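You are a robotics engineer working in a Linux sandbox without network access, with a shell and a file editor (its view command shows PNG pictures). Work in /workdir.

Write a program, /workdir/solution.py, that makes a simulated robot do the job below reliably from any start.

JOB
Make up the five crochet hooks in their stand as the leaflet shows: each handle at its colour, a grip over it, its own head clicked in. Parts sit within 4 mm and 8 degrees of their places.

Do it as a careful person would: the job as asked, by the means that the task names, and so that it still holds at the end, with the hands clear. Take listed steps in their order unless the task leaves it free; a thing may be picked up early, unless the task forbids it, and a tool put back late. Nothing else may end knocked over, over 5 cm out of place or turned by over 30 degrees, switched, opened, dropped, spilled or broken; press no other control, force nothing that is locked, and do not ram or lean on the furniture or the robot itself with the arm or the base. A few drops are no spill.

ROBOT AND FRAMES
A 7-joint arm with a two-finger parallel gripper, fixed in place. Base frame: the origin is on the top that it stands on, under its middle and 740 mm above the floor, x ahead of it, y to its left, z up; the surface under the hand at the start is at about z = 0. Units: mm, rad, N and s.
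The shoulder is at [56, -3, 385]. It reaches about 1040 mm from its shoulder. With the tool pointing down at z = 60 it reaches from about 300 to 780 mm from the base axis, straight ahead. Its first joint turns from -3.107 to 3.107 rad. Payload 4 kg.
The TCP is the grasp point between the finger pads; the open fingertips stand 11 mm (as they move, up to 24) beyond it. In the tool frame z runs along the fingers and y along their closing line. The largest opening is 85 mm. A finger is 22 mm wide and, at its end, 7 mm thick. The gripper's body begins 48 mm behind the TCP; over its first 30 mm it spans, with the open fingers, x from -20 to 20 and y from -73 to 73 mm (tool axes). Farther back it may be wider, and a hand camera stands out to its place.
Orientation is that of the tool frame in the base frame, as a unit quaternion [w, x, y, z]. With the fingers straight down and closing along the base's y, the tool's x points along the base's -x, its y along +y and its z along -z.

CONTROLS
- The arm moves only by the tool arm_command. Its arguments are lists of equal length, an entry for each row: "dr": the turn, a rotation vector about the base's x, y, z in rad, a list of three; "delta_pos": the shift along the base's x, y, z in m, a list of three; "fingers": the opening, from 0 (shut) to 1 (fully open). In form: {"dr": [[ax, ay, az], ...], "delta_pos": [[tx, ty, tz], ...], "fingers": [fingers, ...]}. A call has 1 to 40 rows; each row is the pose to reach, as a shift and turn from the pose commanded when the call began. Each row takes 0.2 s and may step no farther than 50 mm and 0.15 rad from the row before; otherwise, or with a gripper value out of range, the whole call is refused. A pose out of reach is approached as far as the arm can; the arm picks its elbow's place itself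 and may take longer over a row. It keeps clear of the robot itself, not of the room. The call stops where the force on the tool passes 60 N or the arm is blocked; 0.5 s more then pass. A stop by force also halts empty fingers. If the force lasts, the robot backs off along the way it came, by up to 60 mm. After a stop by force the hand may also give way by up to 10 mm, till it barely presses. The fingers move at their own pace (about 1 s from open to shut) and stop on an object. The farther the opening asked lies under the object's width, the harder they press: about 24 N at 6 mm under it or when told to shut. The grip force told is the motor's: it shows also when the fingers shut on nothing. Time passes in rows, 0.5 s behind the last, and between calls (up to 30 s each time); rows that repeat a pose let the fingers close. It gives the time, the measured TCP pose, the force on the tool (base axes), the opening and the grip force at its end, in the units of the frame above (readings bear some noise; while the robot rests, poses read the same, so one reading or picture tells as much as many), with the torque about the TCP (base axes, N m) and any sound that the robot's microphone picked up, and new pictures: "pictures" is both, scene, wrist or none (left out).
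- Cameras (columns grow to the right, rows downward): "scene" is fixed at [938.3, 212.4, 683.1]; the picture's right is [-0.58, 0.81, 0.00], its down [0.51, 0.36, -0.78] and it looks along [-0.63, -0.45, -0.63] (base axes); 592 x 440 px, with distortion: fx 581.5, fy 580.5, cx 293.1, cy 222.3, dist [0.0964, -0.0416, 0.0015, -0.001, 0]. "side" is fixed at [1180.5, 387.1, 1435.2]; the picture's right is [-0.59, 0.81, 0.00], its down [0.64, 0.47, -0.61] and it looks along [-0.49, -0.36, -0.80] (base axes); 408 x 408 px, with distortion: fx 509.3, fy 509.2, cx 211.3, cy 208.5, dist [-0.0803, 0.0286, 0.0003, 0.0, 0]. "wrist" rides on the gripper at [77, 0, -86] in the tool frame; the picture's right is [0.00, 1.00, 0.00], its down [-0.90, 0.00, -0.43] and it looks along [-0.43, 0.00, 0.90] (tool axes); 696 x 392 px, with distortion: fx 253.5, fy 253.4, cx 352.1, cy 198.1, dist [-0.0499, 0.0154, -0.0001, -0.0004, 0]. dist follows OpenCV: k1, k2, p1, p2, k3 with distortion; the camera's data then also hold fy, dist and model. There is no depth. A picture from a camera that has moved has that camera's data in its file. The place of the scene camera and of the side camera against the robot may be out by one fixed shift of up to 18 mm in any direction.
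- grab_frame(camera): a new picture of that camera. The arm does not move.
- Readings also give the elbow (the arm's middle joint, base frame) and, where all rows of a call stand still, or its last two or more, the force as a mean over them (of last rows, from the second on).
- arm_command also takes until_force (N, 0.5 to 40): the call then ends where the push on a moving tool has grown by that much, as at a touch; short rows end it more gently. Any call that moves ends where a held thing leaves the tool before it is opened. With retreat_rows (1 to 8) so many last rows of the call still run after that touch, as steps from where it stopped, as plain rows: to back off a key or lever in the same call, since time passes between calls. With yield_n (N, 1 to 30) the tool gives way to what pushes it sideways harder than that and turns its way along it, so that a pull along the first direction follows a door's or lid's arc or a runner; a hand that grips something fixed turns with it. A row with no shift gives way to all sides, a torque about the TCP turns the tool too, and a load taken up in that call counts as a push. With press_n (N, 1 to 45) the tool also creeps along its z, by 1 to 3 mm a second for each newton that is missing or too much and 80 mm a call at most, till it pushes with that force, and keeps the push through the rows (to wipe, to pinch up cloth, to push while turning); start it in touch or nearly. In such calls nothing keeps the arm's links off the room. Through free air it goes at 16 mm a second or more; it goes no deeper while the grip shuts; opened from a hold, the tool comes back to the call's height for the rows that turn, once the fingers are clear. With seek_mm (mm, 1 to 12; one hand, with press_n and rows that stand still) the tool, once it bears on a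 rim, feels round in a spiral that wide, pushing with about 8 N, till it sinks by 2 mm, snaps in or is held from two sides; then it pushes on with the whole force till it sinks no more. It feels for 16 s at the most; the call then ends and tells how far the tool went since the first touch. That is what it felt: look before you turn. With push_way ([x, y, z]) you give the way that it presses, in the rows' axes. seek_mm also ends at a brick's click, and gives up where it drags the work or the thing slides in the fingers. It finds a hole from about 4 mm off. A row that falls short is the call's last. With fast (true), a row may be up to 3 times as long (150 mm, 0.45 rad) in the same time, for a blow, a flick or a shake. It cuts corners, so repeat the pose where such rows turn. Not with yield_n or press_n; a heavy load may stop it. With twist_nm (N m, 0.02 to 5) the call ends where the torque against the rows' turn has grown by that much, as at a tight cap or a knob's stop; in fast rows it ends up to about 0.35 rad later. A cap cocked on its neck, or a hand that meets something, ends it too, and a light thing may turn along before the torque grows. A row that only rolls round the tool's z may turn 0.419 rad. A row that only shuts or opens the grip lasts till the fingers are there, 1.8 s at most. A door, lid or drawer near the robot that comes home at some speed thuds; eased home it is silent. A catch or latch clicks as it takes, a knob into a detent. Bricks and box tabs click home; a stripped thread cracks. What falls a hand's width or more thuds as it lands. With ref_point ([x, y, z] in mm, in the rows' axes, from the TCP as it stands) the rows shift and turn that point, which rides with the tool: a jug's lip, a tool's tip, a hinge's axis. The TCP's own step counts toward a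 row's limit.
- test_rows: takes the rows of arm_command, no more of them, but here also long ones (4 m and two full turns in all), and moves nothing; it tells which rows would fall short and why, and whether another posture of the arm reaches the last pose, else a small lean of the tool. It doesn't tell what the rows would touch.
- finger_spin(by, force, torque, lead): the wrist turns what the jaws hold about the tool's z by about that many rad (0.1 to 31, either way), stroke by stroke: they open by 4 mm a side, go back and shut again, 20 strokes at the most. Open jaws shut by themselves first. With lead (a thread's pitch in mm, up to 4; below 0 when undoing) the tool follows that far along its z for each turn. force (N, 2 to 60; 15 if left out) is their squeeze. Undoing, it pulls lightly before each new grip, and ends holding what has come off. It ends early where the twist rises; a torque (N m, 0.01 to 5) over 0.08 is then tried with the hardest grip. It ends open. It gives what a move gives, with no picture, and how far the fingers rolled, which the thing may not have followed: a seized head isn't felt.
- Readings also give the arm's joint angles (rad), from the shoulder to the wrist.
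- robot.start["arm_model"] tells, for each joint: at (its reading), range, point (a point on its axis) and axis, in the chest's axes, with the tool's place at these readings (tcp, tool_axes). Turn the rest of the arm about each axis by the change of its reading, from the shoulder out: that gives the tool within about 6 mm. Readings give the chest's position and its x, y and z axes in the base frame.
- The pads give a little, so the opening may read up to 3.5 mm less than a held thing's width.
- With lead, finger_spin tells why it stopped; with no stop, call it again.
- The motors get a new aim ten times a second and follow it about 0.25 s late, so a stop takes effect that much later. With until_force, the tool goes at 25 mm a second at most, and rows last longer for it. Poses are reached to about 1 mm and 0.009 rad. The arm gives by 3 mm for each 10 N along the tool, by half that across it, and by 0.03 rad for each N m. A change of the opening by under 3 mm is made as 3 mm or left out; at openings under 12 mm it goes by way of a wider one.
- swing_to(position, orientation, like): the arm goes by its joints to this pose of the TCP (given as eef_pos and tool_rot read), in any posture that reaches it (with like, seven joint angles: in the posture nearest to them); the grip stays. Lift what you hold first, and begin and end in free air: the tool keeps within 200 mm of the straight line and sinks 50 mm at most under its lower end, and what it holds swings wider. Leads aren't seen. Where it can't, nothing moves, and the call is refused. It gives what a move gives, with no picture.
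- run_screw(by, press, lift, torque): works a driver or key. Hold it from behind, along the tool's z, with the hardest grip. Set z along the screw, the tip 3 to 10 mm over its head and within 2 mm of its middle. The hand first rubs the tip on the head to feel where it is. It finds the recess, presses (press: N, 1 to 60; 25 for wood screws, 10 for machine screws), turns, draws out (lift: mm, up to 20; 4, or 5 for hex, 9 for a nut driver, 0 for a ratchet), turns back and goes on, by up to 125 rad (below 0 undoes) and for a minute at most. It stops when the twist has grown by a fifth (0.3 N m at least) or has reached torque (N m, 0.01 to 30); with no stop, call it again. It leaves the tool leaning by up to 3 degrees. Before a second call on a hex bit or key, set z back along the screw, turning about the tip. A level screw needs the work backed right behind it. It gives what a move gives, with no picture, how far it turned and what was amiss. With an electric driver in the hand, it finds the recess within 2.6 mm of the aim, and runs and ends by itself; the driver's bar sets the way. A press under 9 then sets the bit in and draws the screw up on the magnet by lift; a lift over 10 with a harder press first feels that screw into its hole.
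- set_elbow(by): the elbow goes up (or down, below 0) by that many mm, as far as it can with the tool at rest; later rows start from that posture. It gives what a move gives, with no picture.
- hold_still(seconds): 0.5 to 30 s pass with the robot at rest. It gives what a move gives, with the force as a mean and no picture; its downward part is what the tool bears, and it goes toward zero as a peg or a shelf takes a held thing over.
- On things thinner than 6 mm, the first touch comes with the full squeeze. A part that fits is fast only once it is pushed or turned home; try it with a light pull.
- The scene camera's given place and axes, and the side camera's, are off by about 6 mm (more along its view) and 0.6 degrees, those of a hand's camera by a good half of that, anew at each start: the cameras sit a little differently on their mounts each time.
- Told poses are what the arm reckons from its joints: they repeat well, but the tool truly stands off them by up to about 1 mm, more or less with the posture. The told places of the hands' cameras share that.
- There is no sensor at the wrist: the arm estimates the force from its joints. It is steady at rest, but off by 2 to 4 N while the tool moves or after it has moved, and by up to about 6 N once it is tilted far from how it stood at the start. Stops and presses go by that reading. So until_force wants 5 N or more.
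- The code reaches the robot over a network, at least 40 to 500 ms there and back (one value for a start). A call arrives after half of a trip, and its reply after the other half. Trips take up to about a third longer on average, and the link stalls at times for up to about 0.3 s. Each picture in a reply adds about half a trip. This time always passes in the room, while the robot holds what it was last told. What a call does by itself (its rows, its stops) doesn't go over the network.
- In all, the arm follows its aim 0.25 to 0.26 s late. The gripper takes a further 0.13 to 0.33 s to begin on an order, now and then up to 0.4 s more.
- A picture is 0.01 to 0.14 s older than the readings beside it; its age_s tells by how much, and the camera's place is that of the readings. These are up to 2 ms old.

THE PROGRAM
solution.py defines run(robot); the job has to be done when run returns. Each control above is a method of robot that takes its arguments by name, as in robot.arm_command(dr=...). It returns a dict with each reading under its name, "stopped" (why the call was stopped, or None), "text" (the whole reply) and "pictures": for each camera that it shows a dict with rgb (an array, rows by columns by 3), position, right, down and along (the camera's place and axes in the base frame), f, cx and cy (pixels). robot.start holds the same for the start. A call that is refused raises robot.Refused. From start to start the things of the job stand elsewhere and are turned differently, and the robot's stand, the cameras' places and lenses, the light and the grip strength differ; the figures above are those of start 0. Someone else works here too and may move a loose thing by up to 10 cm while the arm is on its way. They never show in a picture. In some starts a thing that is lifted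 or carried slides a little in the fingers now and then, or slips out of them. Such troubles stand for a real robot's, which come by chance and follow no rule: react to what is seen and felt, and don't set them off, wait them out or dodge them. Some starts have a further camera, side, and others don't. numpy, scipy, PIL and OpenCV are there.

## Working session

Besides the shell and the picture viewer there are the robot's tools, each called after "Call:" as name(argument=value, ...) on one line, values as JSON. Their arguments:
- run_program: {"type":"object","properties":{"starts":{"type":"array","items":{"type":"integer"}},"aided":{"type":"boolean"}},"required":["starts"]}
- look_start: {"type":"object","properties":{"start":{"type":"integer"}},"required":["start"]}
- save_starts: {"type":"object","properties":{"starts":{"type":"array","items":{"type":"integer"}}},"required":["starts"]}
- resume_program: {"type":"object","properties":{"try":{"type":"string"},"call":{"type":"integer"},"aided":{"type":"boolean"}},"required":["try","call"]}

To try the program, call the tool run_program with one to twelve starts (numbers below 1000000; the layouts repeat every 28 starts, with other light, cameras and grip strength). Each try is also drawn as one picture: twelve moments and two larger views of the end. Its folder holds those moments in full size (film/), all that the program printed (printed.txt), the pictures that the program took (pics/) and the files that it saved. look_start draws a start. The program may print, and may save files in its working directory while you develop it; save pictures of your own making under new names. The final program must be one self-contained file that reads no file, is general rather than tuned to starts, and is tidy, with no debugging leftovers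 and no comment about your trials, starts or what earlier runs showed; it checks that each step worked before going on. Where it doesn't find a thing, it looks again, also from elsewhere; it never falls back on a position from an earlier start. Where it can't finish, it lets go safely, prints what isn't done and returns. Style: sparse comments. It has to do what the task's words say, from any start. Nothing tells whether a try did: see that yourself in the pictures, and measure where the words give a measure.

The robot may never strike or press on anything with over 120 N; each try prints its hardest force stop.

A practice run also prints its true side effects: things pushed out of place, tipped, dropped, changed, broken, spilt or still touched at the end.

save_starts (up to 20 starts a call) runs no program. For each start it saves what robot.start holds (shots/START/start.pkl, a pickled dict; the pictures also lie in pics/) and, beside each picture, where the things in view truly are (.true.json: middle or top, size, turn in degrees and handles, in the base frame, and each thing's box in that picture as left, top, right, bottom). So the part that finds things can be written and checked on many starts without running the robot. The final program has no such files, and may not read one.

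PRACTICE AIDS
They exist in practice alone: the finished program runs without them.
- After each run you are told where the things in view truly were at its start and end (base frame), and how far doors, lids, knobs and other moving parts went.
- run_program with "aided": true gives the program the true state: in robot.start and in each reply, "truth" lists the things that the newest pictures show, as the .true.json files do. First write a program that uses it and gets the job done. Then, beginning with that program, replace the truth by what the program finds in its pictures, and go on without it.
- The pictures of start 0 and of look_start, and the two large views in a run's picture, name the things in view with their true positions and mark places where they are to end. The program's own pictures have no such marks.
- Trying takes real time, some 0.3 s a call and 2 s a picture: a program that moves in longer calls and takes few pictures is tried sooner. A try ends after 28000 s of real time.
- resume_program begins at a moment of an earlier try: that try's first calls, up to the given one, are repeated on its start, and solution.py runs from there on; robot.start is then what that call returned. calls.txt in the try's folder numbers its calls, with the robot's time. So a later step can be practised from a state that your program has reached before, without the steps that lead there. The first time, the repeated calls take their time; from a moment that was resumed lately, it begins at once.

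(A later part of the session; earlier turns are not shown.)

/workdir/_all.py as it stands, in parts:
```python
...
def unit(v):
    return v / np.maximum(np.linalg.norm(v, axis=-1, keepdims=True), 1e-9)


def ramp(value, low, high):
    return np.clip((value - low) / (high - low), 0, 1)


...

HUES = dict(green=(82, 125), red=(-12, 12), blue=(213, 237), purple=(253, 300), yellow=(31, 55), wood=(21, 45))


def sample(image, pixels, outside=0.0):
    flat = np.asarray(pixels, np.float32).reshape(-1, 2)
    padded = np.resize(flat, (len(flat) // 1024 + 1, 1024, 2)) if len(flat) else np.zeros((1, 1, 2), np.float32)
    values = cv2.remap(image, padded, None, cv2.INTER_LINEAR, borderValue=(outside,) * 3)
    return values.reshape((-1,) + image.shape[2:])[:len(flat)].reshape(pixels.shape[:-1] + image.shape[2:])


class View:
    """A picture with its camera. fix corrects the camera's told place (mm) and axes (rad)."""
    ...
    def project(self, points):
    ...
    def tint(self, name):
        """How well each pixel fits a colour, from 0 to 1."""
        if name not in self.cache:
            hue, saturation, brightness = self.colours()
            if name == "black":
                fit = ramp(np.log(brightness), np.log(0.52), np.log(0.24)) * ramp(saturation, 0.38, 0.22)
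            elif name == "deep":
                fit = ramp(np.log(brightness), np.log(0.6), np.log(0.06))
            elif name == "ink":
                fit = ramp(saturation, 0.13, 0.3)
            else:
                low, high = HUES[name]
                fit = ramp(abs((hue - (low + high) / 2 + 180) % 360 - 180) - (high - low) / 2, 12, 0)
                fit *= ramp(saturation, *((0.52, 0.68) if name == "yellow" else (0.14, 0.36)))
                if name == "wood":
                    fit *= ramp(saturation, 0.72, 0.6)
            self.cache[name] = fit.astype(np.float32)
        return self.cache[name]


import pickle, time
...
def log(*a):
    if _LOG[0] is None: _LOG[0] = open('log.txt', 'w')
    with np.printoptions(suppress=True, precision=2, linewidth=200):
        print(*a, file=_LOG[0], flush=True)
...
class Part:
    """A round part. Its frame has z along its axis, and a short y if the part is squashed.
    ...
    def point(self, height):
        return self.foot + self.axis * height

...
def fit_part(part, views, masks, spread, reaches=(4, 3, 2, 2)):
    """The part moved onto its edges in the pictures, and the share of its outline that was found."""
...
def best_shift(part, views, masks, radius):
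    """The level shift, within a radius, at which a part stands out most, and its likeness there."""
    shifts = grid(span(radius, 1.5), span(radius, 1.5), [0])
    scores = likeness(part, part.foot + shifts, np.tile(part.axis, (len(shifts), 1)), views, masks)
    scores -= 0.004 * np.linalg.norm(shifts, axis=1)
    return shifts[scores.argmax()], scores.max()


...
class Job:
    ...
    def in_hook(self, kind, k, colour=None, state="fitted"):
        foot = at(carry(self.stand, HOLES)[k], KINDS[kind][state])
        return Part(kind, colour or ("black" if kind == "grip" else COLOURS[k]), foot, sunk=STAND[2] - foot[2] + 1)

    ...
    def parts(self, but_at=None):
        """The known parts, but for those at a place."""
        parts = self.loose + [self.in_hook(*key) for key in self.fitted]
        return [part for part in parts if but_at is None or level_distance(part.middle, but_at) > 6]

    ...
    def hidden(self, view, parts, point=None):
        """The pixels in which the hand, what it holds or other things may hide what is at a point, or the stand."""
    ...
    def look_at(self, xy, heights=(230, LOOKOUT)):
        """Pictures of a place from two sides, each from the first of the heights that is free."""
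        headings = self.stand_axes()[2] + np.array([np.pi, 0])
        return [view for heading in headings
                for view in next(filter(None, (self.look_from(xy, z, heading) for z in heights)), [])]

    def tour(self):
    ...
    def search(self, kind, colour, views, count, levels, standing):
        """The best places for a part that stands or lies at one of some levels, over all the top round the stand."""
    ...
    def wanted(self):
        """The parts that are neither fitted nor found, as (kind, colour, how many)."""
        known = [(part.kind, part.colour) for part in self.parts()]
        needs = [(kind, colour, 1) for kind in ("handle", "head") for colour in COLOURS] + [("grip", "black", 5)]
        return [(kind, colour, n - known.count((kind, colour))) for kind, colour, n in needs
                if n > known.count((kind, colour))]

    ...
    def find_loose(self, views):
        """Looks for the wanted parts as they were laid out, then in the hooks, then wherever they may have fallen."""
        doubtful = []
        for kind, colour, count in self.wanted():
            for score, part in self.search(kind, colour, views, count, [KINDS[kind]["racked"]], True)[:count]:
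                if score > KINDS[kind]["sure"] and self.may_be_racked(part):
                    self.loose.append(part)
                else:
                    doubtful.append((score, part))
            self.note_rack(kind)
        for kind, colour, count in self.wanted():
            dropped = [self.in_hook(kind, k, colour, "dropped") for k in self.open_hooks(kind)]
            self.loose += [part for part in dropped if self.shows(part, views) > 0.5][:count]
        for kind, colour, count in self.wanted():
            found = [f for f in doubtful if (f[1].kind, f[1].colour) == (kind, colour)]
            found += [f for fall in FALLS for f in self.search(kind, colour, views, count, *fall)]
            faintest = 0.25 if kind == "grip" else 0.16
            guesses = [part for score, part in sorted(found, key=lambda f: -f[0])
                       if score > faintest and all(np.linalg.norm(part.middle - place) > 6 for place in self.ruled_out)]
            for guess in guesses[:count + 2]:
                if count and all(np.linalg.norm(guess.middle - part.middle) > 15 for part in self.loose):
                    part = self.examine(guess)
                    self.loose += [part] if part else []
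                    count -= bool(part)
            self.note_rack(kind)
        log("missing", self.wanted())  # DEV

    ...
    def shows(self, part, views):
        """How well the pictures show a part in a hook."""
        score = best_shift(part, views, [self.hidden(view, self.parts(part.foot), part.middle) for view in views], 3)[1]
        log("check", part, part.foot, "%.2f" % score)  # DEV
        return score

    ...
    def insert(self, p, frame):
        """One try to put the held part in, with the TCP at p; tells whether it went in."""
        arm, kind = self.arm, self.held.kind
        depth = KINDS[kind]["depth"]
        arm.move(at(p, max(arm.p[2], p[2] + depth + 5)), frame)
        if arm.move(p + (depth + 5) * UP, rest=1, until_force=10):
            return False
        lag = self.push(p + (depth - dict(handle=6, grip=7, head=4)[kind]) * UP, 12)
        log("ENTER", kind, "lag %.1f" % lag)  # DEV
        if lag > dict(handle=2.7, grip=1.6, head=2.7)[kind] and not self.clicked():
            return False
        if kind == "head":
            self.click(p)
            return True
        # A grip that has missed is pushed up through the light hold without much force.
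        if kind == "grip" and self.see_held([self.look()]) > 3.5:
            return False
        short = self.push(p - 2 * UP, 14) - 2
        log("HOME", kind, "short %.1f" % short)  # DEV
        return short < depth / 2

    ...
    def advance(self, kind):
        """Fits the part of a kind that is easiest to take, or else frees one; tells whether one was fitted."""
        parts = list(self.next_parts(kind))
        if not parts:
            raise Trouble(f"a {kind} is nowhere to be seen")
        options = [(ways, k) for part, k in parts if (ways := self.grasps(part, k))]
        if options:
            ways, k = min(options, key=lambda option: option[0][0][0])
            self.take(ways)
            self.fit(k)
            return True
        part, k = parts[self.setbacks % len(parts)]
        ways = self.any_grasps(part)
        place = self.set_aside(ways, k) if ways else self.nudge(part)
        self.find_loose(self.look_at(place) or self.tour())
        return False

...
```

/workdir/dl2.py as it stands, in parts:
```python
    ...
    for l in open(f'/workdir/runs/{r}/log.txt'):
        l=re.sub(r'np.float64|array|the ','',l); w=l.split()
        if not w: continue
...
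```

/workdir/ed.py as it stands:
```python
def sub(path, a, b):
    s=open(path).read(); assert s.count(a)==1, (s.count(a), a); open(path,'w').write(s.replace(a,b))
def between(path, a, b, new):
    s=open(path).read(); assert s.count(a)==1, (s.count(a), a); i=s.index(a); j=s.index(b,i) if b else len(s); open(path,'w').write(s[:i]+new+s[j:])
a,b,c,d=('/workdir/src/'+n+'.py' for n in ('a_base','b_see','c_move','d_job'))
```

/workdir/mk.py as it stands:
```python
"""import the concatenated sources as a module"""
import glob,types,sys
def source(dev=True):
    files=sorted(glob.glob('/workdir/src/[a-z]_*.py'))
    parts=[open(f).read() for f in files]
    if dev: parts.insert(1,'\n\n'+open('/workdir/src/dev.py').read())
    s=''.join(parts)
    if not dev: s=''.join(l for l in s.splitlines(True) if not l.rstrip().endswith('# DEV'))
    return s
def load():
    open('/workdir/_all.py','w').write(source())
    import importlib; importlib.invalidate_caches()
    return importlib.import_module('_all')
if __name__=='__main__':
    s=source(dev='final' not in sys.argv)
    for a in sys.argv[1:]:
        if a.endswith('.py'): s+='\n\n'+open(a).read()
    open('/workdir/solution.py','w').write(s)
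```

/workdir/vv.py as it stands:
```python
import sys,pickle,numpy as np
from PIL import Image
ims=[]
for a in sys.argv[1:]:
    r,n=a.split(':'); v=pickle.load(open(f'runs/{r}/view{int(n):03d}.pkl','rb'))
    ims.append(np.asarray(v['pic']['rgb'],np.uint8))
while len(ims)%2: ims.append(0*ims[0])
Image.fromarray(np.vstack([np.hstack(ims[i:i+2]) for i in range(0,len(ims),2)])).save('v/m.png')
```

View /workdir/v/m.png

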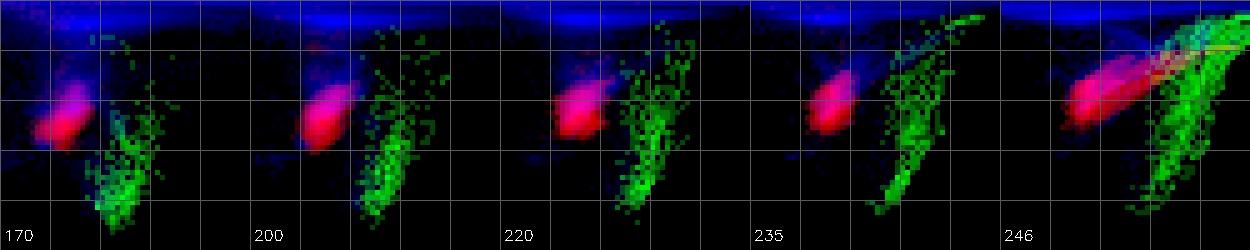

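```bash
cd /workdir && cat > e1.py <<'EOF'
from ed import *
sub(a,'''                low, high = HUES[name]
                fit = ramp(abs((hue - (low + high) / 2 + 180) % 360 - 180) - (high - low) / 2, 12, 0)
                fit *= ramp(saturation, *((0.52, 0.68) if name == "yellow" else (0.14, 0.36)))
                if name == "wood":
                    fit *= ramp(saturation, 0.72, 0.6)
''','''                low, high = HUES[name]
                fit = ramp(abs((hue - (low + high) / 2 + 180) % 360 - 180) - (high - low) / 2, 12, 0)
                fit *= ramp(saturation, *((0.52, 0.68) if name == "yellow" else (0.14, 0.36)))
                if name == "wood":
                    fit *= ramp(saturation, 0.72, 0.6)
                if name == "yellow":
                    sunlit = ramp(self.rgb[..., 0], 150, 200) * ramp(abs(hue - 56), 16, 12)
                    fit = np.maximum(fit, sunlit * ramp(saturation, 0.1, 0.2))
''')
EOF
python3 e1.py; cat > t21.py <<'EOF'
import pickle,glob,numpy as np,cv2,mk,sol_029 as O
from PIL import Image
A=mk.load(); A.log=O.log=lambda *a:None
def ev(M,v,kind,pos=None):
    V=M.View(v['pic'],v['fix'],v['gap']); j=M.Job.__new__(M.Job); j.stand,j.leaflet,j.racks,j.fitted,j.loose,j.held=v['stand'],None,{},v['fitted'],[],None
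    p=j.in_hook(kind,4) if pos is None else M.Part(kind,'yellow',pos)
    m=j.hidden(V,j.parts(p.foot),p.middle)
    if M.sample(m,V.project(np.array([p.point(h) for h in p.shown])),1.0).max()>0 or np.linalg.norm(p.middle-V.place)>400: return None
    f,sh=M.fit_part(p,[V],[m],(3,3,.2,.015,.015),(6,4,3,2,2)); x,y=np.round(V.project(p.middle)).astype(int)
    im=cv2.copyMakeBorder(np.dstack([V.rgb,255*V.tint(p.colour)]),40,40,40,40,cv2.BORDER_CONSTANT)[y:y+80,x:x+80]
    return M.best_shift(p,[V],[m],3)[1],sh,np.linalg.norm((f.middle-p.middle)[:2]),np.vstack([im[...,:3],im[...,[3,3,3]]])
R=[]
for f in sorted(glob.glob('runs/029_start88/view*.pkl'))[:50]:
    v=pickle.load(open(f,'rb'))
    if v['held'] or not v['fix'].any(): continue
    o=ev(O,v,'handle',(537,-194.5,6))
    if o: R.append((f,o,ev(A,v,'handle',(537,-194.5,6))))
print('sun',len(R)); print(np.percentile([r[1][:3]+r[2][:3] for r in R],[0,25,50,100],axis=0).round(2))
ims=[r[2][3] for r in sorted(R,key=lambda r:r[2][0])[:5]]; R=[]
for r in sorted(glob.glob('runs/02[23789]_*')):
    seen=set()
    for f in sorted(glob.glob(r+'/view*.pkl'))[:110]:
        v=pickle.load(open(f,'rb')); kind='head' if ('head',4) in v['fitted'] else 'handle' if ('handle',4) in v['fitted'] and ('grip',4) not in v['fitted'] else None
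        if not kind or v['held'] or kind in seen: continue
        seen.add(kind); o=ev(O,v,kind)
        if o: R.append((f,o,ev(A,v,kind)))
print('stand',len(R)); print(np.percentile([r[1][:3]+r[2][:3] for r in R],[0,5,50,100],axis=0).round(2))
for r in sorted(R,key=lambda r:r[2][0]*r[2][1]-r[1][0]*r[1][1])[:5]: print(r[0],np.round(r[1][:3],2),np.round(r[2][:3],2)); ims.append(r[2][3])
Image.fromarray(np.uint8(cv2.resize(np.hstack(ims),None,fx=1.6,fy=1.6))).save('v/m.png')
EOF
python3 t21.py
```

```text
sun 11
[[0.32 0.21 0.56 0.72 0.59 0.56]
 [0.43 0.32 0.93 0.83 0.63 0.77]
 [0.62 0.36 1.21 0.91 0.68 0.85]
 [0.77 0.68 3.43 0.96 0.86 1.73]]
stand 95
[[0.78 0.53 0.1  0.77 0.51 0.1 ]
 [0.86 0.63 0.21 0.86 0.61 0.22]
 [0.96 0.84 0.54 0.96 0.84 0.54]
 [0.97 0.98 2.63 0.97 0.98 1.28]]
runs/022_start46/view029.pkl [0.94 0.82 0.36] [0.89 0.72 0.36]
runs/027_start27/view052.pkl [0.95 0.56 2.63] [0.79 0.57 0.83]
runs/029_start86/view039.pkl [0.86 0.67 0.52] [0.86 0.59 0.61]
runs/028_start74/view029.pkl [0.87 0.73 0.22] [0.86 0.68 0.26]
runs/023_start55/view024.pkl [0.78 0.66 0.45] [0.77 0.63 0.47]
```

View /workdir/v/m.png

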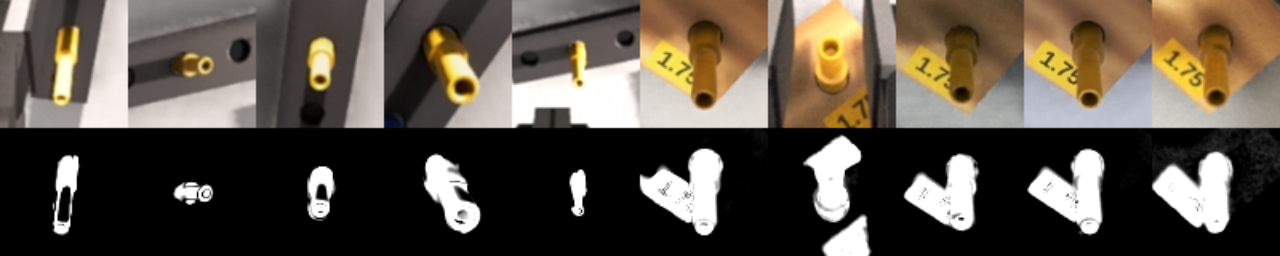

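```bash
cd /workdir && cat > t22.py <<'EOF'
import re,glob,numpy as np
R=[]
for f in sorted(glob.glob('runs/02*/log.txt')):
    L=open(f).read().split('\n')
    for i,l in enumerate(L):
        if l.startswith('ENTER head'):
            F=[eval(re.search(r' F (\[.*?\])',L[i-k])[1]) for k in (1,2)]
            H=[]
            for m in L[i+1:i+10]:
                if m.startswith('HOME head'): H.append(float(m.split()[3])); sn='snap' in m
                elif not m.startswith('   .'): break
            R.append((float(l.split()[3]),F[0][2],F[0][2]-F[1][2],H,bool(H) and sn,f.split('/')[1]))
ok=[r for r in R if r[4]]
print(len(ok),np.percentile([r[:3] for r in ok],[0,50,99,100],axis=0).round(1).tolist())
print('pushes',np.bincount([len(r[3]) for r in ok]),'short at click',np.percentile([r[3][-1] for r in ok],[0,1,50,99,100]),'before click',np.percentile([x for r in ok for x in r[3][:-1]],[0,5,50,100]))
for r in R:
    if r[0]>1.55 or not r[4]: print(r[0],r[1],round(r[2],1),*r[3:])
EOF
python3 t22.py
```

```text
Traceback (most recent call last):
  File "/workdir/t22.py", line 7, in <module>
    F=[eval(re.search(r' F (\[.*?\])',L[i-k])[1]) for k in (1,2)]
            ~~~~~~~~~~~~~~~~~~~~~~~~~~~~~~~~~^^^
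TypeError: 'NoneType' object is not subscriptable
```

```bash
cd /workdir && sed -i 's/F=\[eval(re.search(r. F (\\\[.\*?\\\]).,L\[i-k\])\[1\]) for k in (1,2)\]/F=[eval(x) for x in re.findall(r" F (\\[.*?\\])"," ".join(L[i-5:i]))][::-1]/' t22.py && python3 t22.py
```

```text
259 [[-0.2, -0.4, -1.8], [0.8, 2.7, 2.2], [1.3, 6.0, 4.4], [1.3, 6.7, 5.0]]
pushes [  0 247  10   1   1] short at click [-3.4 -1.5 -0.5  0.2  0.6] before click [2.1  2.17 3.4  4.1 ]
0.5 1.5 0.0 [] False 020_start2
0.8 1.6 -0.2 [] False 020_start2
-0.0 0.3 -0.2 [] False 020_start2
0.2 0.7 -0.3 [] False 020_start2
0.8 0.3 0.1 [] False 020_start2
1.3 5.7 0.0 [] False 020_start5
0.8 4.1 0.3 [] False 020_start5
0.8 3.1 -0.1 [] False 020_start5
0.4 3.8 0.0 [] False 020_start5
0.2 3.8 -0.1 [] False 020_start5
-0.0 0.6 0.9 [-0.5, -1.1, -2.4, -9.4] False 021_start0
0.8 1.5 2.1 [4.0, 3.2, 3.0, 2.4] False 023_start62
2.9 5.2 5.9 [] False 025_start2
3.1 4.0 5.2 [] False 025_start2
3.0 5.2 4.9 [] False 025_start2
2.2 3.2 3.5 [4.2, 3.5, 3.2, 0.6] False 025_start2
2.1 6.8 4.4 [1.3, -3.3, -4.0, -4.2] False 029_start83
```

```bash
cd /workdir && awk 'NR>620 && NR<860' runs/029_start83/log.txt | awk '/^VIEW/{v=$2} /^check the blue head|^ROLL|^close_in|^closed|^GRASP/{print v, $0}' | sed -e 's/np.float64//g;s/array//g' | cut -c1-150; python3 vv.py 029_start83:97 029_start83:98 029_start83:99 029_start83:100; python3 -c "
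from PIL import Image
im=Image.open('v/m.png'); im.resize((im.width*3//4,im.height*3//4)).save('v/m.png')"
```

```text
94 check the blue head [ 402.89 -294.37   93.3 ] 0.37
96 ROLL the blue head [ 393.66 -213.9     7.8 ] [-1.   -0.06  0.  ] (([ 332.02, -224.52,   29.01]), ([33.94,  1.98,  0.  ]), (-8.021409131831538))
98 check the blue head [ 402.89 -294.37   93.3 ] 0.59
98 GRASP the blue head  [ 402.89 -294.37  112.85] cost 0.11 tilt -0 opening 32
99 close_in the blue head score 0.73 share 0.25 [1.22 0.3  0.  ] [-0. -0.]
100 close_in the blue head score 0.75 share 0.23 [-2.55 -1.75 -0.01] [0. 0.]
100 closed 0.0 18.9
106 check the blue head [ 402.92 -294.24   93.3 ] 0.37
108 ROLL the blue head [ 393.58 -214.09    7.8 ] [-1.   -0.01  0.  ] (([ 393.2 , -222.52,   36.44]), ([  0.1 , -11.94,  -0.84]), (-8.02140913183154))
110 check the blue head [ 402.92 -294.24   93.3 ] 0.95
110 GRASP the blue head  [ 402.92 -294.24  112.85] cost 1.13 tilt -0 opening 32
111 close_in the blue head score 0.88 share 0.33 [10.16  0.16 -0.01] [ 0. -0.]
112 close_in the blue head score 0.88 share 0.13 [-0.87  1.09  0.  ] [ 0. -0.]
118 check the blue head [ 402.85 -294.47   93.3 ] 0.34
120 ROLL the blue head [ 393.78 -216.31    7.8 ] [-1.   -0.01  0.  ] (([ 393.38, -221.77,   36.86]), ([  0.15, -17.91,  -1.26]), (-8.02140913183154))
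122 check the blue head [ 402.85 -294.47   93.3 ] 0.95
122 GRASP the blue head  [ 402.85 -294.47  112.85] cost 2.18 tilt -0 opening 32
123 close_in the blue head score 0.95 share 0.18 [0.55 1.3  0.  ] [-0. -0.]
124 close_in the blue head score 0.66 share 0.11 [-4.05  2.    0.  ] [-0. -0.]
130 check the blue head [ 402.83 -294.25   93.3 ] 0.35
132 GRASP the blue head 3 [ 394.12 -226.27    7.8 ] cost 4.13 tilt -6 opening 10
```

View /workdir/v/m.png

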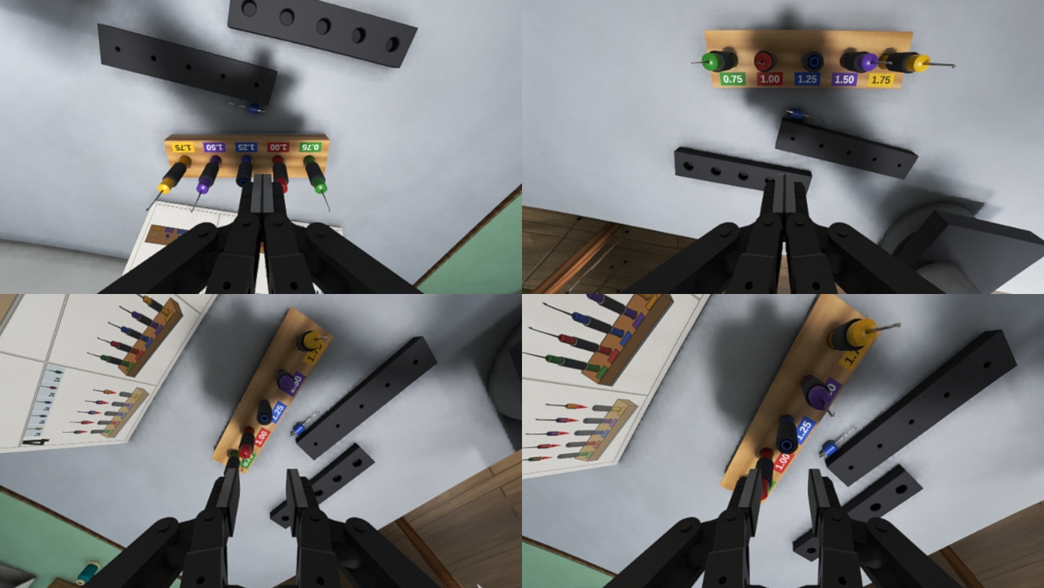

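```bash
cd /workdir && cat > e1.py <<'EOF'
from ed import *
sub(a,'''HUES = dict(green=(82, 125), red=(-12, 12), blue=(213, 237), purple=(253, 300), yellow=(31, 55), wood=(21, 45))
''','''HUES = dict(green=(82, 125), red=(-12, 12), blue=(213, 237), purple=(253, 300), yellow=(31, 55), wood=(21, 45))
# Yellow has to be told from wood, and blue from shade.
SATURATIONS = dict(yellow=(0.52, 0.68), blue=(0.26, 0.5))
''')
sub(a,'''ramp(saturation, *((0.52, 0.68) if name == "yellow" else (0.14, 0.36)))''','''ramp(saturation, *SATURATIONS.get(name, (0.14, 0.36)))''')
sub(d,'dict(handle=2.7, grip=1.6, head=2.7)[kind]','dict(handle=2.7, grip=1.6, head=1.7)[kind]')
sub(d,'''            self.loose += [part for part in dropped if self.shows(part, views) > 0.5][:count]
        for kind, colour, count in self.wanted():
''','''            self.loose += [part for part in dropped if self.shows(part, views) > 0.5][:count]
        self.find_fallen(views, doubtful)

    def find_fallen(self, views, doubtful=()):
        for kind, colour, count in self.wanted():
''')
sub(d,'self.find_loose(self.look_at(place) or self.tour())','self.find_fallen(self.look_at(place) or self.tour())')
EOF
python3 e1.py; python3 tb.py | grep "blue\|yellow"; cat > t23.py <<'EOF'
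import pickle,glob,numpy as np,mk,sol_029 as O
A=mk.load(); A.log=O.log=lambda *a:None
def sh(M,r,ns,state):
    vs=[pickle.load(open(f'{r}/view{n:03d}.pkl','rb')) for n in ns]; v=vs[-1]
    j=M.Job.__new__(M.Job); j.stand,j.leaflet,j.racks,j.fitted,j.loose,j.held=v['stand'],None,{},v['fitted'],[],None
    return round(j.shows(j.in_hook('head',2,state=state),[M.View(v['pic'],v['fix'],v['gap']) for v in vs]),2)
for ns in (range(89,95),(97,98),(109,110),(121,122)): print([sh(M,'runs/029_start83',ns,'dropped') for M in (O,A)],end=' ')
R=[]
for r in sorted(glob.glob('runs/02[2389]_*')):
    n=len(glob.glob(r+'/view*.pkl'))
    if ('head',2) in pickle.load(open(f'{r}/view{n:03d}.pkl','rb'))['fitted']: R.append([sh(M,r,range(n-3,n+1),'fitted') for M in (O,A)])
print(np.percentile(R,[0,10,50],axis=0).tolist())
EOF
python3 t23.py
```

```text
('handle', 'blue') 62 [0.61 0.67 0.79 0.91]
('handle', 'yellow') 85 [0.57 0.6  0.75 0.9 ]
('head', 'blue') 61 [0.   0.54 0.9  0.93]
('head', 'yellow') 73 [0.86 0.9  0.91 0.93]
[np.float64(0.37), np.float64(0.29)] [np.float64(0.59), np.float64(0.59)] [np.float64(0.95), np.float64(0.96)] [np.float64(0.95), np.float64(0.86)] [[0.89, 0.88], [0.89, 0.9], [0.9, 0.91]]
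```

```bash
cd /workdir && cat > e1.py <<'EOF'
from ed import *
sub(a,'''# Yellow has to be told from wood, and blue from shade.
SATURATIONS = dict(yellow=(0.52, 0.68), blue=(0.26, 0.5))
''','')
sub(a,'''ramp(saturation, *SATURATIONS.get(name, (0.14, 0.36)))''','''ramp(saturation, *((0.52, 0.68) if name == "yellow" else (0.14, 0.36)))''')
sub(d,'''        """How well the pictures show a part in a hook."""
''','''        """How well the pictures show a part in a hook. From straight above, a handle's top looks like a head."""
        views = [view for view in views if unit(view.place - part.middle)[2] < 0.975] or views
''')
EOF
python3 e1.py; python3 t23.py | sed 's/np.float64//g'
```

```text
[(0.37), (0.37)] [(0.59), (0.21)] [(0.95), (0.0)] [(0.95), (0.0)] [[0.89, 0.89], [0.89, 0.89], [0.9, 0.9]]
```

```bash
cd /workdir && python3 lint.py && python3 mk.py && python3 -c "import solution" && cp solution.py sol_030.py && rm -rf src_bak_030 && cp -r src src_bak_030
```

```text
unused def run
undefined set() 1693 lines
```

Call:
run_program(starts=[88,83,1016,1091,1041,1071])

```text
start 88: the program ran to its end; ended at 807 s after 347 calls; force stops 0; side effects: none; picture: runs/036_start88/film.png
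truly, at the start (base frame, mm): hook stand middle [337.0, -353.0, 17.0], turned 165.0 degrees; green hook handle middle [487.0, -194.0, 49.0], turned 179.0 degrees; rubber grip middle [559.0, -373.0, 20.0], turned 66.0 degrees; red hook handle middle [387.0, -192.0, 49.0], turned 179.0 degrees; rubber grip middle [530.0, -297.0, 20.0], turned -96.0 degrees; blue hook handle middle [587.0, -196.0, 49.0], turned 179.0 degrees; rubber grip middle [140.0, -382.0, 20.0], turned 78.0 degrees; purple hook handle middle [437.0, -193.0, 49.0], turned 179.0 degrees; rubber grip middle [89.0, -416.0, 20.0], turned -27.0 degrees; yellow hook handle middle [537.0, -195.0, 49.0], turned 179.0 degrees; rubber grip middle [82.0, -286.0, 20.0], turned 149.0 degrees; green hook head middle [147.0, -216.0, 44.0], turned -172.0 degrees; red hook head middle [295.0, -194.0, 44.0], turned -172.0 degrees; blue hook head middle [97.0, -223.0, 44.0], turned -172.0 degrees; purple hook head middle [246.0, -201.0, 44.0], turned -172.0 degrees; yellow hook head middle [196.0, -209.0, 44.0], turned -172.0 degrees
truly, at the end (base frame, mm): hook stand middle [338.0, -353.0, 17.0], turned 165.0 degrees; green hook handle middle [438.0, -378.0, 55.0], turned 179.0 degrees; rubber grip middle [388.0, -365.0, 78.0], turned 67.0 degrees; red hook handle middle [388.0, -365.0, 55.0], turned 171.0 degrees; rubber grip middle [438.0, -378.0, 78.0], turned -97.0 degrees; blue hook handle middle [338.0, -352.0, 55.0], turned 178.0 degrees; rubber grip middle [288.0, -339.0, 78.0], turned 100.0 degrees; purple hook handle middle [287.0, -339.0, 55.0], turned 171.0 degrees; rubber grip middle [237.0, -326.0, 78.0], turned -5.0 degrees; yellow hook handle middle [237.0, -326.0, 55.0], turned 148.0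 degrees; rubber grip middle [338.0, -352.0, 78.0], turned -143.0 degrees; green hook head middle [438.0, -378.0, 120.0], turned -165.0 degrees; red hook head middle [388.0, -365.0, 120.0], turned -180.0 degrees; blue hook head middle [337.0, -352.0, 120.0], turned -105.0 degrees; purple hook head middle [287.0, -339.0, 120.0], turned -180.0 degrees; yellow hook head middle [237.0, -326.0, 120.0], turned -142.0 degrees

start 83: the program ran to its end; ended at 738 s after 342 calls; force stops 0; side effects: none; picture: runs/036_start83/film.png
truly, at the start (base frame, mm): hook stand middle [403.0, -294.0, 17.0], turned -165.0 degrees; green hook handle middle [457.0, -78.0, 49.0], turned -177.0 degrees; rubber grip middle [597.0, -185.0, 20.0], turned 165.0 degrees; red hook handle middle [358.0, -84.0, 49.0], turned -177.0 degrees; rubber grip middle [613.0, -272.0, 20.0], turned -33.0 degrees; blue hook handle middle [557.0, -73.0, 49.0], turned -177.0 degrees; rubber grip middle [189.0, -387.0, 20.0], turned 29.0 degrees; purple hook handle middle [408.0, -81.0, 49.0], turned -177.0 degrees; rubber grip middle [133.0, -332.0, 20.0], turned -152.0 degrees; yellow hook handle middle [507.0, -76.0, 49.0], turned -177.0 degrees; rubber grip middle [65.0, -183.0, 20.0], turned 163.0 degrees; green hook head middle [240.0, -175.0, 44.0], turned -180.0 degrees; red hook head middle [390.0, -174.0, 44.0], turned -180.0 degrees; blue hook head middle [190.0, -175.0, 44.0], turned -180.0 degrees; purple hook head middle [340.0, -175.0, 44.0], turned -180.0 degrees; yellow hook head middle [290.0, -175.0, 44.0], turned -180.0 degrees
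truly, at the end (base frame, mm): hook stand middle [403.0, -294.0, 17.0], turned -165.0 degrees; green hook handle middle [503.0, -267.0, 55.0], turned 176.0 degrees; rubber grip middle [503.0, -267.0, 78.0], turned 164.0 degrees; red hook handle middle [453.0, -281.0, 55.0], turned -155.0 degrees; rubber grip middle [452.0, -281.0, 78.0], turned -33.0 degrees; blue hook handle middle [403.0, -294.0, 55.0], turned -178.0 degrees; rubber grip middle [303.0, -321.0, 78.0], turned 5.0 degrees; purple hook handle middle [352.0, -308.0, 55.0], turned -170.0 degrees; rubber grip middle [353.0, -307.0, 78.0], turned -120.0 degrees; yellow hook handle middle [302.0, -321.0, 55.0], turned 168.0 degrees; rubber grip middle [403.0, -293.0, 78.0], turned 177.0 degrees; green hook head middle [503.0, -267.0, 120.0], turned -165.0 degrees; red hook head middle [453.0, -281.0, 120.0], turned -180.0 degrees; blue hook head middle [403.0, -294.0, 120.0], turned 158.0 degrees; purple hook head middle [352.0, -308.0, 120.0], turned -180.0 degrees; yellow hook head middle [302.0, -321.0, 120.0], turned 120.0 degrees

start 1016: the program ran to its end; ended at 1313 s after 589 calls; force stops 0; side effects: none; picture: runs/036_start1016/film.png
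truly, at the start (base frame, mm): hook stand middle [667.0, -312.0, 17.0], turned -5.0 degrees; green hook handle middle [735.0, -97.0, 49.0], turned -178.0 degrees; rubber grip middle [962.0, -346.0, 20.0], turned -95.0 degrees; red hook handle middle [635.0, -100.0, 49.0], turned -178.0 degrees; rubber grip middle [909.0, -240.0, 20.0], turned 38.0 degrees; blue hook handle middle [835.0, -94.0, 49.0], turned -178.0 degrees; rubber grip middle [403.0, -262.0, 20.0], turned 169.0 degrees; purple hook handle middle [685.0, -98.0, 49.0], turned -178.0 degrees; rubber grip middle [388.0, -416.0, 20.0], turned -162.0 degrees; yellow hook handle middle [785.0, -96.0, 49.0], turned -178.0 degrees; rubber grip middle [461.0, -278.0, 20.0], turned -149.0 degrees; green hook head middle [450.0, -185.0, 44.0], turned -176.0 degrees; red hook head middle [600.0, -173.0, 44.0], turned -176.0 degrees; blue hook head middle [400.0, -188.0, 44.0], turned -176.0 degrees; purple hook head middle [550.0, -177.0, 44.0], turned -176.0 degrees; yellow hook head middle [500.0, -181.0, 44.0], turned -176.0 degrees
truly, at the end (base frame, mm): hook stand middle [667.0, -312.0, 17.0], turned -5.0 degrees; green hook handle middle [563.0, -304.0, 55.0], turned -180.0 degrees; rubber grip middle [718.0, -317.0, 78.0], turned -164.0 degrees; red hook handle middle [615.0, -307.0, 55.0], turned -178.0 degrees; rubber grip middle [771.0, -321.0, 78.0], turned -15.0 degrees; blue hook handle middle [667.0, -312.0, 55.0], turned -177.0 degrees; rubber grip middle [667.0, -313.0, 78.0], turned -115.0 degrees; purple hook handle middle [719.0, -316.0, 55.0], turned 174.0 degrees; rubber grip middle [615.0, -308.0, 78.0], turned -162.0 degrees; yellow hook handle middle [770.0, -321.0, 55.0],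 turned -177.0 degrees; rubber grip middle [563.0, -304.0, 78.0], turned -150.0 degrees; green hook head middle [563.0, -303.0, 120.0], turned -176.0 degrees; red hook head middle [615.0, -307.0, 120.0], turned -175.0 degrees; blue hook head middle [667.0, -312.0, 120.0], turned -108.0 degrees; purple hook head middle [719.0, -316.0, 120.0], turned 133.0 degrees; yellow hook head middle [771.0, -320.0, 120.0], turned 27.0 degrees
Looking round again: a grip is no longer where it was.
Looking round again: the red head does not go into its place.
Looking round again: the yellow head does not go into its place.

start 1091: the program ran to its end; ended at 684 s after 341 calls; force stops 0; side effects: none; picture: runs/036_start1091/film.png
truly, at the start (base frame, mm): hook stand middle [403.0, -294.0, 17.0], turned -165.0 degrees; green hook handle middle [457.0, -78.0, 49.0], turned -177.0 degrees; rubber grip middle [597.0, -185.0, 20.0], turned 165.0 degrees; red hook handle middle [358.0, -84.0, 49.0], turned -177.0 degrees; rubber grip middle [613.0, -272.0, 20.0], turned -33.0 degrees; blue hook handle middle [557.0, -73.0, 49.0], turned -177.0 degrees; rubber grip middle [189.0, -387.0, 20.0], turned 29.0 degrees; purple hook handle middle [408.0, -81.0, 49.0], turned -177.0 degrees; rubber grip middle [133.0, -332.0, 20.0], turned -152.0 degrees; yellow hook handle middle [507.0, -76.0, 49.0], turned -177.0 degrees; rubber grip middle [65.0, -183.0, 20.0], turned 163.0 degrees; green hook head middle [240.0, -175.0, 44.0], turned -180.0 degrees; red hook head middle [390.0, -174.0, 44.0], turned -180.0 degrees; blue hook head middle [190.0, -175.0, 44.0], turned -180.0 degrees; purple hook head middle [340.0, -175.0, 44.0], turned -180.0 degrees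; yellow hook head middle [290.0, -175.0, 44.0], turned -180.0 degrees
truly, at the end (base frame, mm): hook stand middle [403.0, -294.0, 17.0], turned -165.0 degrees; green hook handle middle [503.0, -267.0, 55.0], turned 175.0 degrees; rubber grip middle [503.0, -267.0, 78.0], turned 164.0 degrees; red hook handle middle [453.0, -280.0, 55.0], turned -154.0 degrees; rubber grip middle [454.0, -280.0, 78.0], turned -33.0 degrees; blue hook handle middle [403.0, -294.0, 55.0], turned -176.0 degrees; rubber grip middle [302.0, -321.0, 78.0], turned 5.0 degrees; purple hook handle middle [353.0, -308.0, 55.0], turned -169.0 degrees; rubber grip middle [353.0, -308.0, 78.0], turned -121.0 degrees; yellow hook handle middle [302.0, -321.0, 55.0], turned 176.0 degrees; rubber grip middle [402.0, -294.0, 78.0], turned 179.0 degrees; green hook head middle [503.0, -267.0, 120.0], turned -165.0 degrees; red hook head middle [453.0, -281.0, 120.0], turned -180.0 degrees; blue hook head middle [403.0, -294.0, 120.0], turned 157.0 degrees; purple hook head middle [353.0, -308.0, 120.0], turned -180.0 degrees; yellow hook head middle [302.0, -321.0, 120.0], turned 120.0 degrees

start 1041: the program ran to its end; ended at 682 s after 345 calls; force stops 0; side effects: none; picture: runs/036_start1041/film.png
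truly, at the start (base frame, mm): hook stand middle [172.0, -453.0, 17.0], turned 142.0 degrees; green hook handle middle [367.0, -333.0, 49.0], turned 125.0 degrees; rubber grip middle [420.0, -691.0, 20.0], turned -171.0 degrees; red hook handle middle [310.0, -251.0, 49.0], turned 125.0 degrees; rubber grip middle [365.0, -529.0, 20.0], turned -55.0 degrees; blue hook handle middle [425.0, -415.0, 49.0], turned 125.0 degrees; rubber grip middle [76.0, -302.0, 20.0], turned 171.0 degrees; purple hook handle middle [339.0, -292.0, 49.0], turned 125.0 degrees; rubber grip middle [21.0, -324.0, 20.0], turned 147.0 degrees; yellow hook handle middle [396.0, -374.0, 49.0], turned 125.0 degrees; rubber grip middle [-28.0, -279.0, 20.0], turned 88.0 degrees; green hook head middle [135.0, -268.0, 44.0], turned 141.0 degrees; red hook head middle [251.0, -363.0, 44.0], turned 141.0 degrees; blue hook head middle [96.0, -237.0, 44.0], turned 141.0 degrees; purple hook head middle [212.0, -332.0, 44.0], turned 141.0 degrees; yellow hook head middle [174.0, -300.0, 44.0], turned 141.0 degrees
truly, at the end (base frame, mm): hook stand middle [172.0, -453.0, 17.0], turned 142.0 degrees; green hook handle middle [254.0, -516.0, 55.0], turned 125.0 degrees; rubber grip middle [213.0, -484.0, 78.0], turned -125.0 degrees; red hook handle middle [213.0, -484.0, 55.0], turned 117.0 degrees; rubber grip middle [254.0, -516.0, 78.0], turned -54.0 degrees; blue hook handle middle [172.0, -452.0, 55.0], turned 125.0 degrees; rubber grip middle [172.0, -452.0, 78.0], turned -112.0 degrees; purple hook handle middle [131.0, -420.0, 55.0], turned 118.0 degrees; rubber grip middle [89.0, -389.0, 78.0], turned -175.0 degrees; yellow hook handle middle [89.0, -389.0, 55.0], turned 110.0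 degrees; rubber grip middle [131.0, -420.0, 78.0], turned 148.0 degrees; green hook head middle [254.0, -516.0, 120.0], turned 148.0 degrees; red hook head middle [213.0, -484.0, 120.0], turned 133.0 degrees; blue hook head middle [172.0, -452.0, 120.0], turned -175.0 degrees; purple hook head middle [131.0, -420.0, 120.0], turned 133.0 degrees; yellow hook head middle [90.0, -389.0, 120.0], turned 171.0 degrees

start 1071: the program ran to its end; ended at 692 s after 343 calls; force stops 0; side effects: none; picture: runs/036_start1071/film.png
truly, at the start (base frame, mm): hook stand middle [432.0, -268.0, 17.0], turned -179.0 degrees; green hook handle middle [564.0, -84.0, 49.0], turned -176.0 degrees; rubber grip middle [728.0, -107.0, 20.0], turned -48.0 degrees; red hook handle middle [464.0, -91.0, 49.0], turned -176.0 degrees; rubber grip middle [492.0, -150.0, 20.0], turned 161.0 degrees; blue hook handle middle [663.0, -77.0, 49.0], turned -176.0 degrees; rubber grip middle [211.0, -274.0, 20.0], turned 168.0 degrees; purple hook handle middle [514.0, -88.0, 49.0], turned -176.0 degrees; rubber grip middle [192.0, -231.0, 20.0], turned 170.0 degrees; yellow hook handle middle [613.0, -81.0, 49.0], turned -176.0 degrees; rubber grip middle [123.0, -248.0, 20.0], turned 149.0 degrees; green hook head middle [228.0, -114.0, 44.0], turned -159.0 degrees; red hook head middle [367.0, -59.0, 44.0], turned -159.0 degrees; blue hook head middle [181.0, -133.0, 44.0], turned -159.0 degrees; purple hook head middle [321.0, -78.0, 44.0], turned -159.0 degrees; yellow hook head middle [274.0, -96.0, 44.0], turned -159.0 degrees
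truly, at the end (base frame, mm): hook stand middle [432.0, -268.0, 17.0], turned -179.0 degrees; green hook handle middle [536.0, -267.0, 55.0], turned -173.0 degrees; rubber grip middle [536.0, -268.0, 78.0], turned -47.0 degrees; red hook handle middle [483.0, -267.0, 55.0], turned -176.0 degrees; rubber grip middle [483.0, -268.0, 78.0], turned 110.0 degrees; blue hook handle middle [431.0, -268.0, 55.0], turned -176.0 degrees; rubber grip middle [328.0, -270.0, 78.0], turned -156.0 degrees; purple hook handle middle [379.0, -269.0, 55.0], turned 177.0 degrees; rubber grip middle [379.0, -269.0, 78.0], turned -138.0 degrees; yellow hook handle middle [327.0, -270.0, 55.0], turned 177.0 degrees; rubber grip middle [431.0, -267.0, 78.0], turned -139.0 degrees; green hook head middle [536.0, -267.0, 120.0], turned -166.0 degrees; red hook head middle [484.0, -267.0, 120.0], turned -166.0 degrees; blue hook head middle [431.0, -268.0, 120.0], turned 157.0 degrees; purple hook head middle [379.0, -269.0, 120.0], turned -174.0 degrees; yellow hook head middle [327.0, -270.0, 120.0], turned -136.0 degrees
```

```bash
cd /workdir; awk '/^GRASP the .* head/{printf "\n%s %s t%s: ",$3,$4,$(NF-2)} /^ENTER head/{printf "%s ",$4} /^HOME head/{printf "[%s %s] ",$4,$5} /^slide/{if ($2!="0.0" && $3>$5+0.45) printf "s%s ",$2}' runs/036_start1016/log.txt | sed 's/^.*: *$//' | tail -8; n=$(grep -n "GRASP the red head" runs/036_start1016/log.txt | head -1 | cut -d: -f1); sed -n "$n,$((n+50))p" runs/036_start1016/log.txt | sed -e 's/ q \[.*//' | grep "until_force\|slide\|close_in\|top" | cut -c1-140 | head -22; python3 st.py '036_*' | grep -v "MISS\|^0"
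```

```text
s2.25 s2.0 s-8.0 s-2.5 
red head t-0: s2.0 2.1 2.5 2.6 2.3 2.3 2.1 5.6 5.8 5.0 4.7 
green head t-6: 1.0 [-0.4 snap] 
purple head t6: 0.6 [3.6 ] [3.4 ] [-1.2 snap] 
blue head t-6: 1.1 [3.5 ] [-0.3 snap] 
red head t-0: 0.6 [3.1 ] [-0.5 snap] 
yellow head t18: s4.25 3.8 4.0 8.1 3.8 4.0 3.9 7.9 7.9 7.5 8.0 
yellow head t-18: 1.2 [4.1 ] [3.8 ] [-1.2 snap] close_in the red head score 0.96 share 0.64 [-0.2  -0.07 -0.  ] [-0.04  0.01]
   . 664.9 move [ 599.7 -172.8   88. ] {'until_force': 12} -> [600.0, -172.8, 87.5]  F [-2.1, -1.0, -0.3] gap 33.2 
close_in the red head score 0.97 share 0.75 [0.24 0.06 0.  ] [-0.04  0.01]
   . 667.6 move [ 600.  -172.7   48. ] {'until_force': 12} -> [599.8, -172.8, 48.1]  F [-0.9, -1.6, -0.3] gap 33.2 
   . 679.0 move [ 615.  -307.3  172. ] {'until_force': 12} -> [615.1, -307.5, 172.2]  F [-0.6, -2.2, 0.7] gap 16.0 
slide 2.0 3.50 against 1.85
close_in a grip score 0.94 share 0.73 [-1.31 -0.07  0.01] [-0.01  0.01]
top share 0.60 [ 0.76 -0.47  0.69]
handle top at [-0.55 -0.54 12.  ]
   . 682.6 move [ 615.2 -307.8  139. ] {'until_force': 10} -> [615.0, -307.5, 138.6]  F [-0.9, -1.3, 0.2] gap 16.0 
   . 684.8 move [ 615.2 -307.8  130. ] {'until_force': 12} -> [615.8, -308.1, 132.1]  F [-1.8, -3.1, 3.2] gap 16.0 
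   . 689.8 move [ 615.7 -307.3  170. ] {'until_force': 12} -> [616.1, -307.4, 169.8]  F [-0.7, -2.2, 0.8] gap 16.0 
slide 0.0 3.35 against 3.35
close_in a grip score 0.95 share 0.73 [-1.21 -0.13  0.01] [-0.   -0.01]
top share 0.62 [ 0.83 -0.5   0.69]
handle top at [-0.39 -0.64 12.  ]
   . 693.5 move [ 615.3 -308.1  139. ] {'until_force': 10} -> [615.3, -308.4, 138.4]  F [-0.2, -1.8, 0.0] gap 16.0 
   . 695.5 move [ 615.3 -308.1  130. ] {'until_force': 12} -> [616.1, -308.7, 132.5]  F [-2.0, -0.8, 2.6] gap 16.0 
   . 700.6 move [ 615.7 -307.5  170. ] {'until_force': 12} -> [615.6, -307.3, 169.7]  F [-0.2, -1.3, 0.8] gap 16.0 
check grip    n= 11 [0.   0.   0.69 0.83 0.85]
check handle  n=  8 [0.07 0.07 0.14 0.86 0.86]
check head    n= 34 [0.84 0.89 0.94 0.97 0.97]
cost          n= 93 [0.03 0.04 0.77 2.58 6.85]
enter grip    n= 30 [-0.4  -0.36  0.    0.4   0.5 ]
enter handle  n= 32 [-0.5  -0.4   0.05  1.66  3.2 ]
enter head    n= 50 [0.3 0.5 1.  7.9 8.1]
fitted grip   n= 30 [0.06 0.29 0.73 1.48 1.92]
fitted handle n= 30 [0.17 0.2  0.68 1.02 1.19]
fitted head   n= 30 [0.11 0.17 0.55 1.35 1.48]
grip force    n= 30 [2.4  2.94 4.35 5.81 7.2 ]
grip gap      n= 30 [19.2 19.2 19.6 19.9 20. ]
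home grip     n= 30 [-2.5  -1.06 -0.5  -0.05  1.4 ]
home handle   n= 30 [-0.5  -0.4   0.    2.09  2.9 ]
labels        n=224 [0.83 0.9  0.96 0.97 0.98]
score grip    n=142 [0.   0.64 0.9  0.95 0.96]
score handle  n=120 [0.67 0.82 0.95 0.97 0.97]
score head    n= 94 [0.92 0.96 0.97 0.97 0.97]
share grip    n=142 [0.   0.6  0.76 1.   1.  ]
share handle  n=120 [0.43 0.57 0.76 0.91 0.98]
share head    n= 94 [0.49 0.54 0.82 0.95 0.97]
slides        n= 10 [-8.   -5.52  1.88  3.69  4.25]
stand share   n=224 [0.58 0.76 0.92 0.99 1.  ]
```

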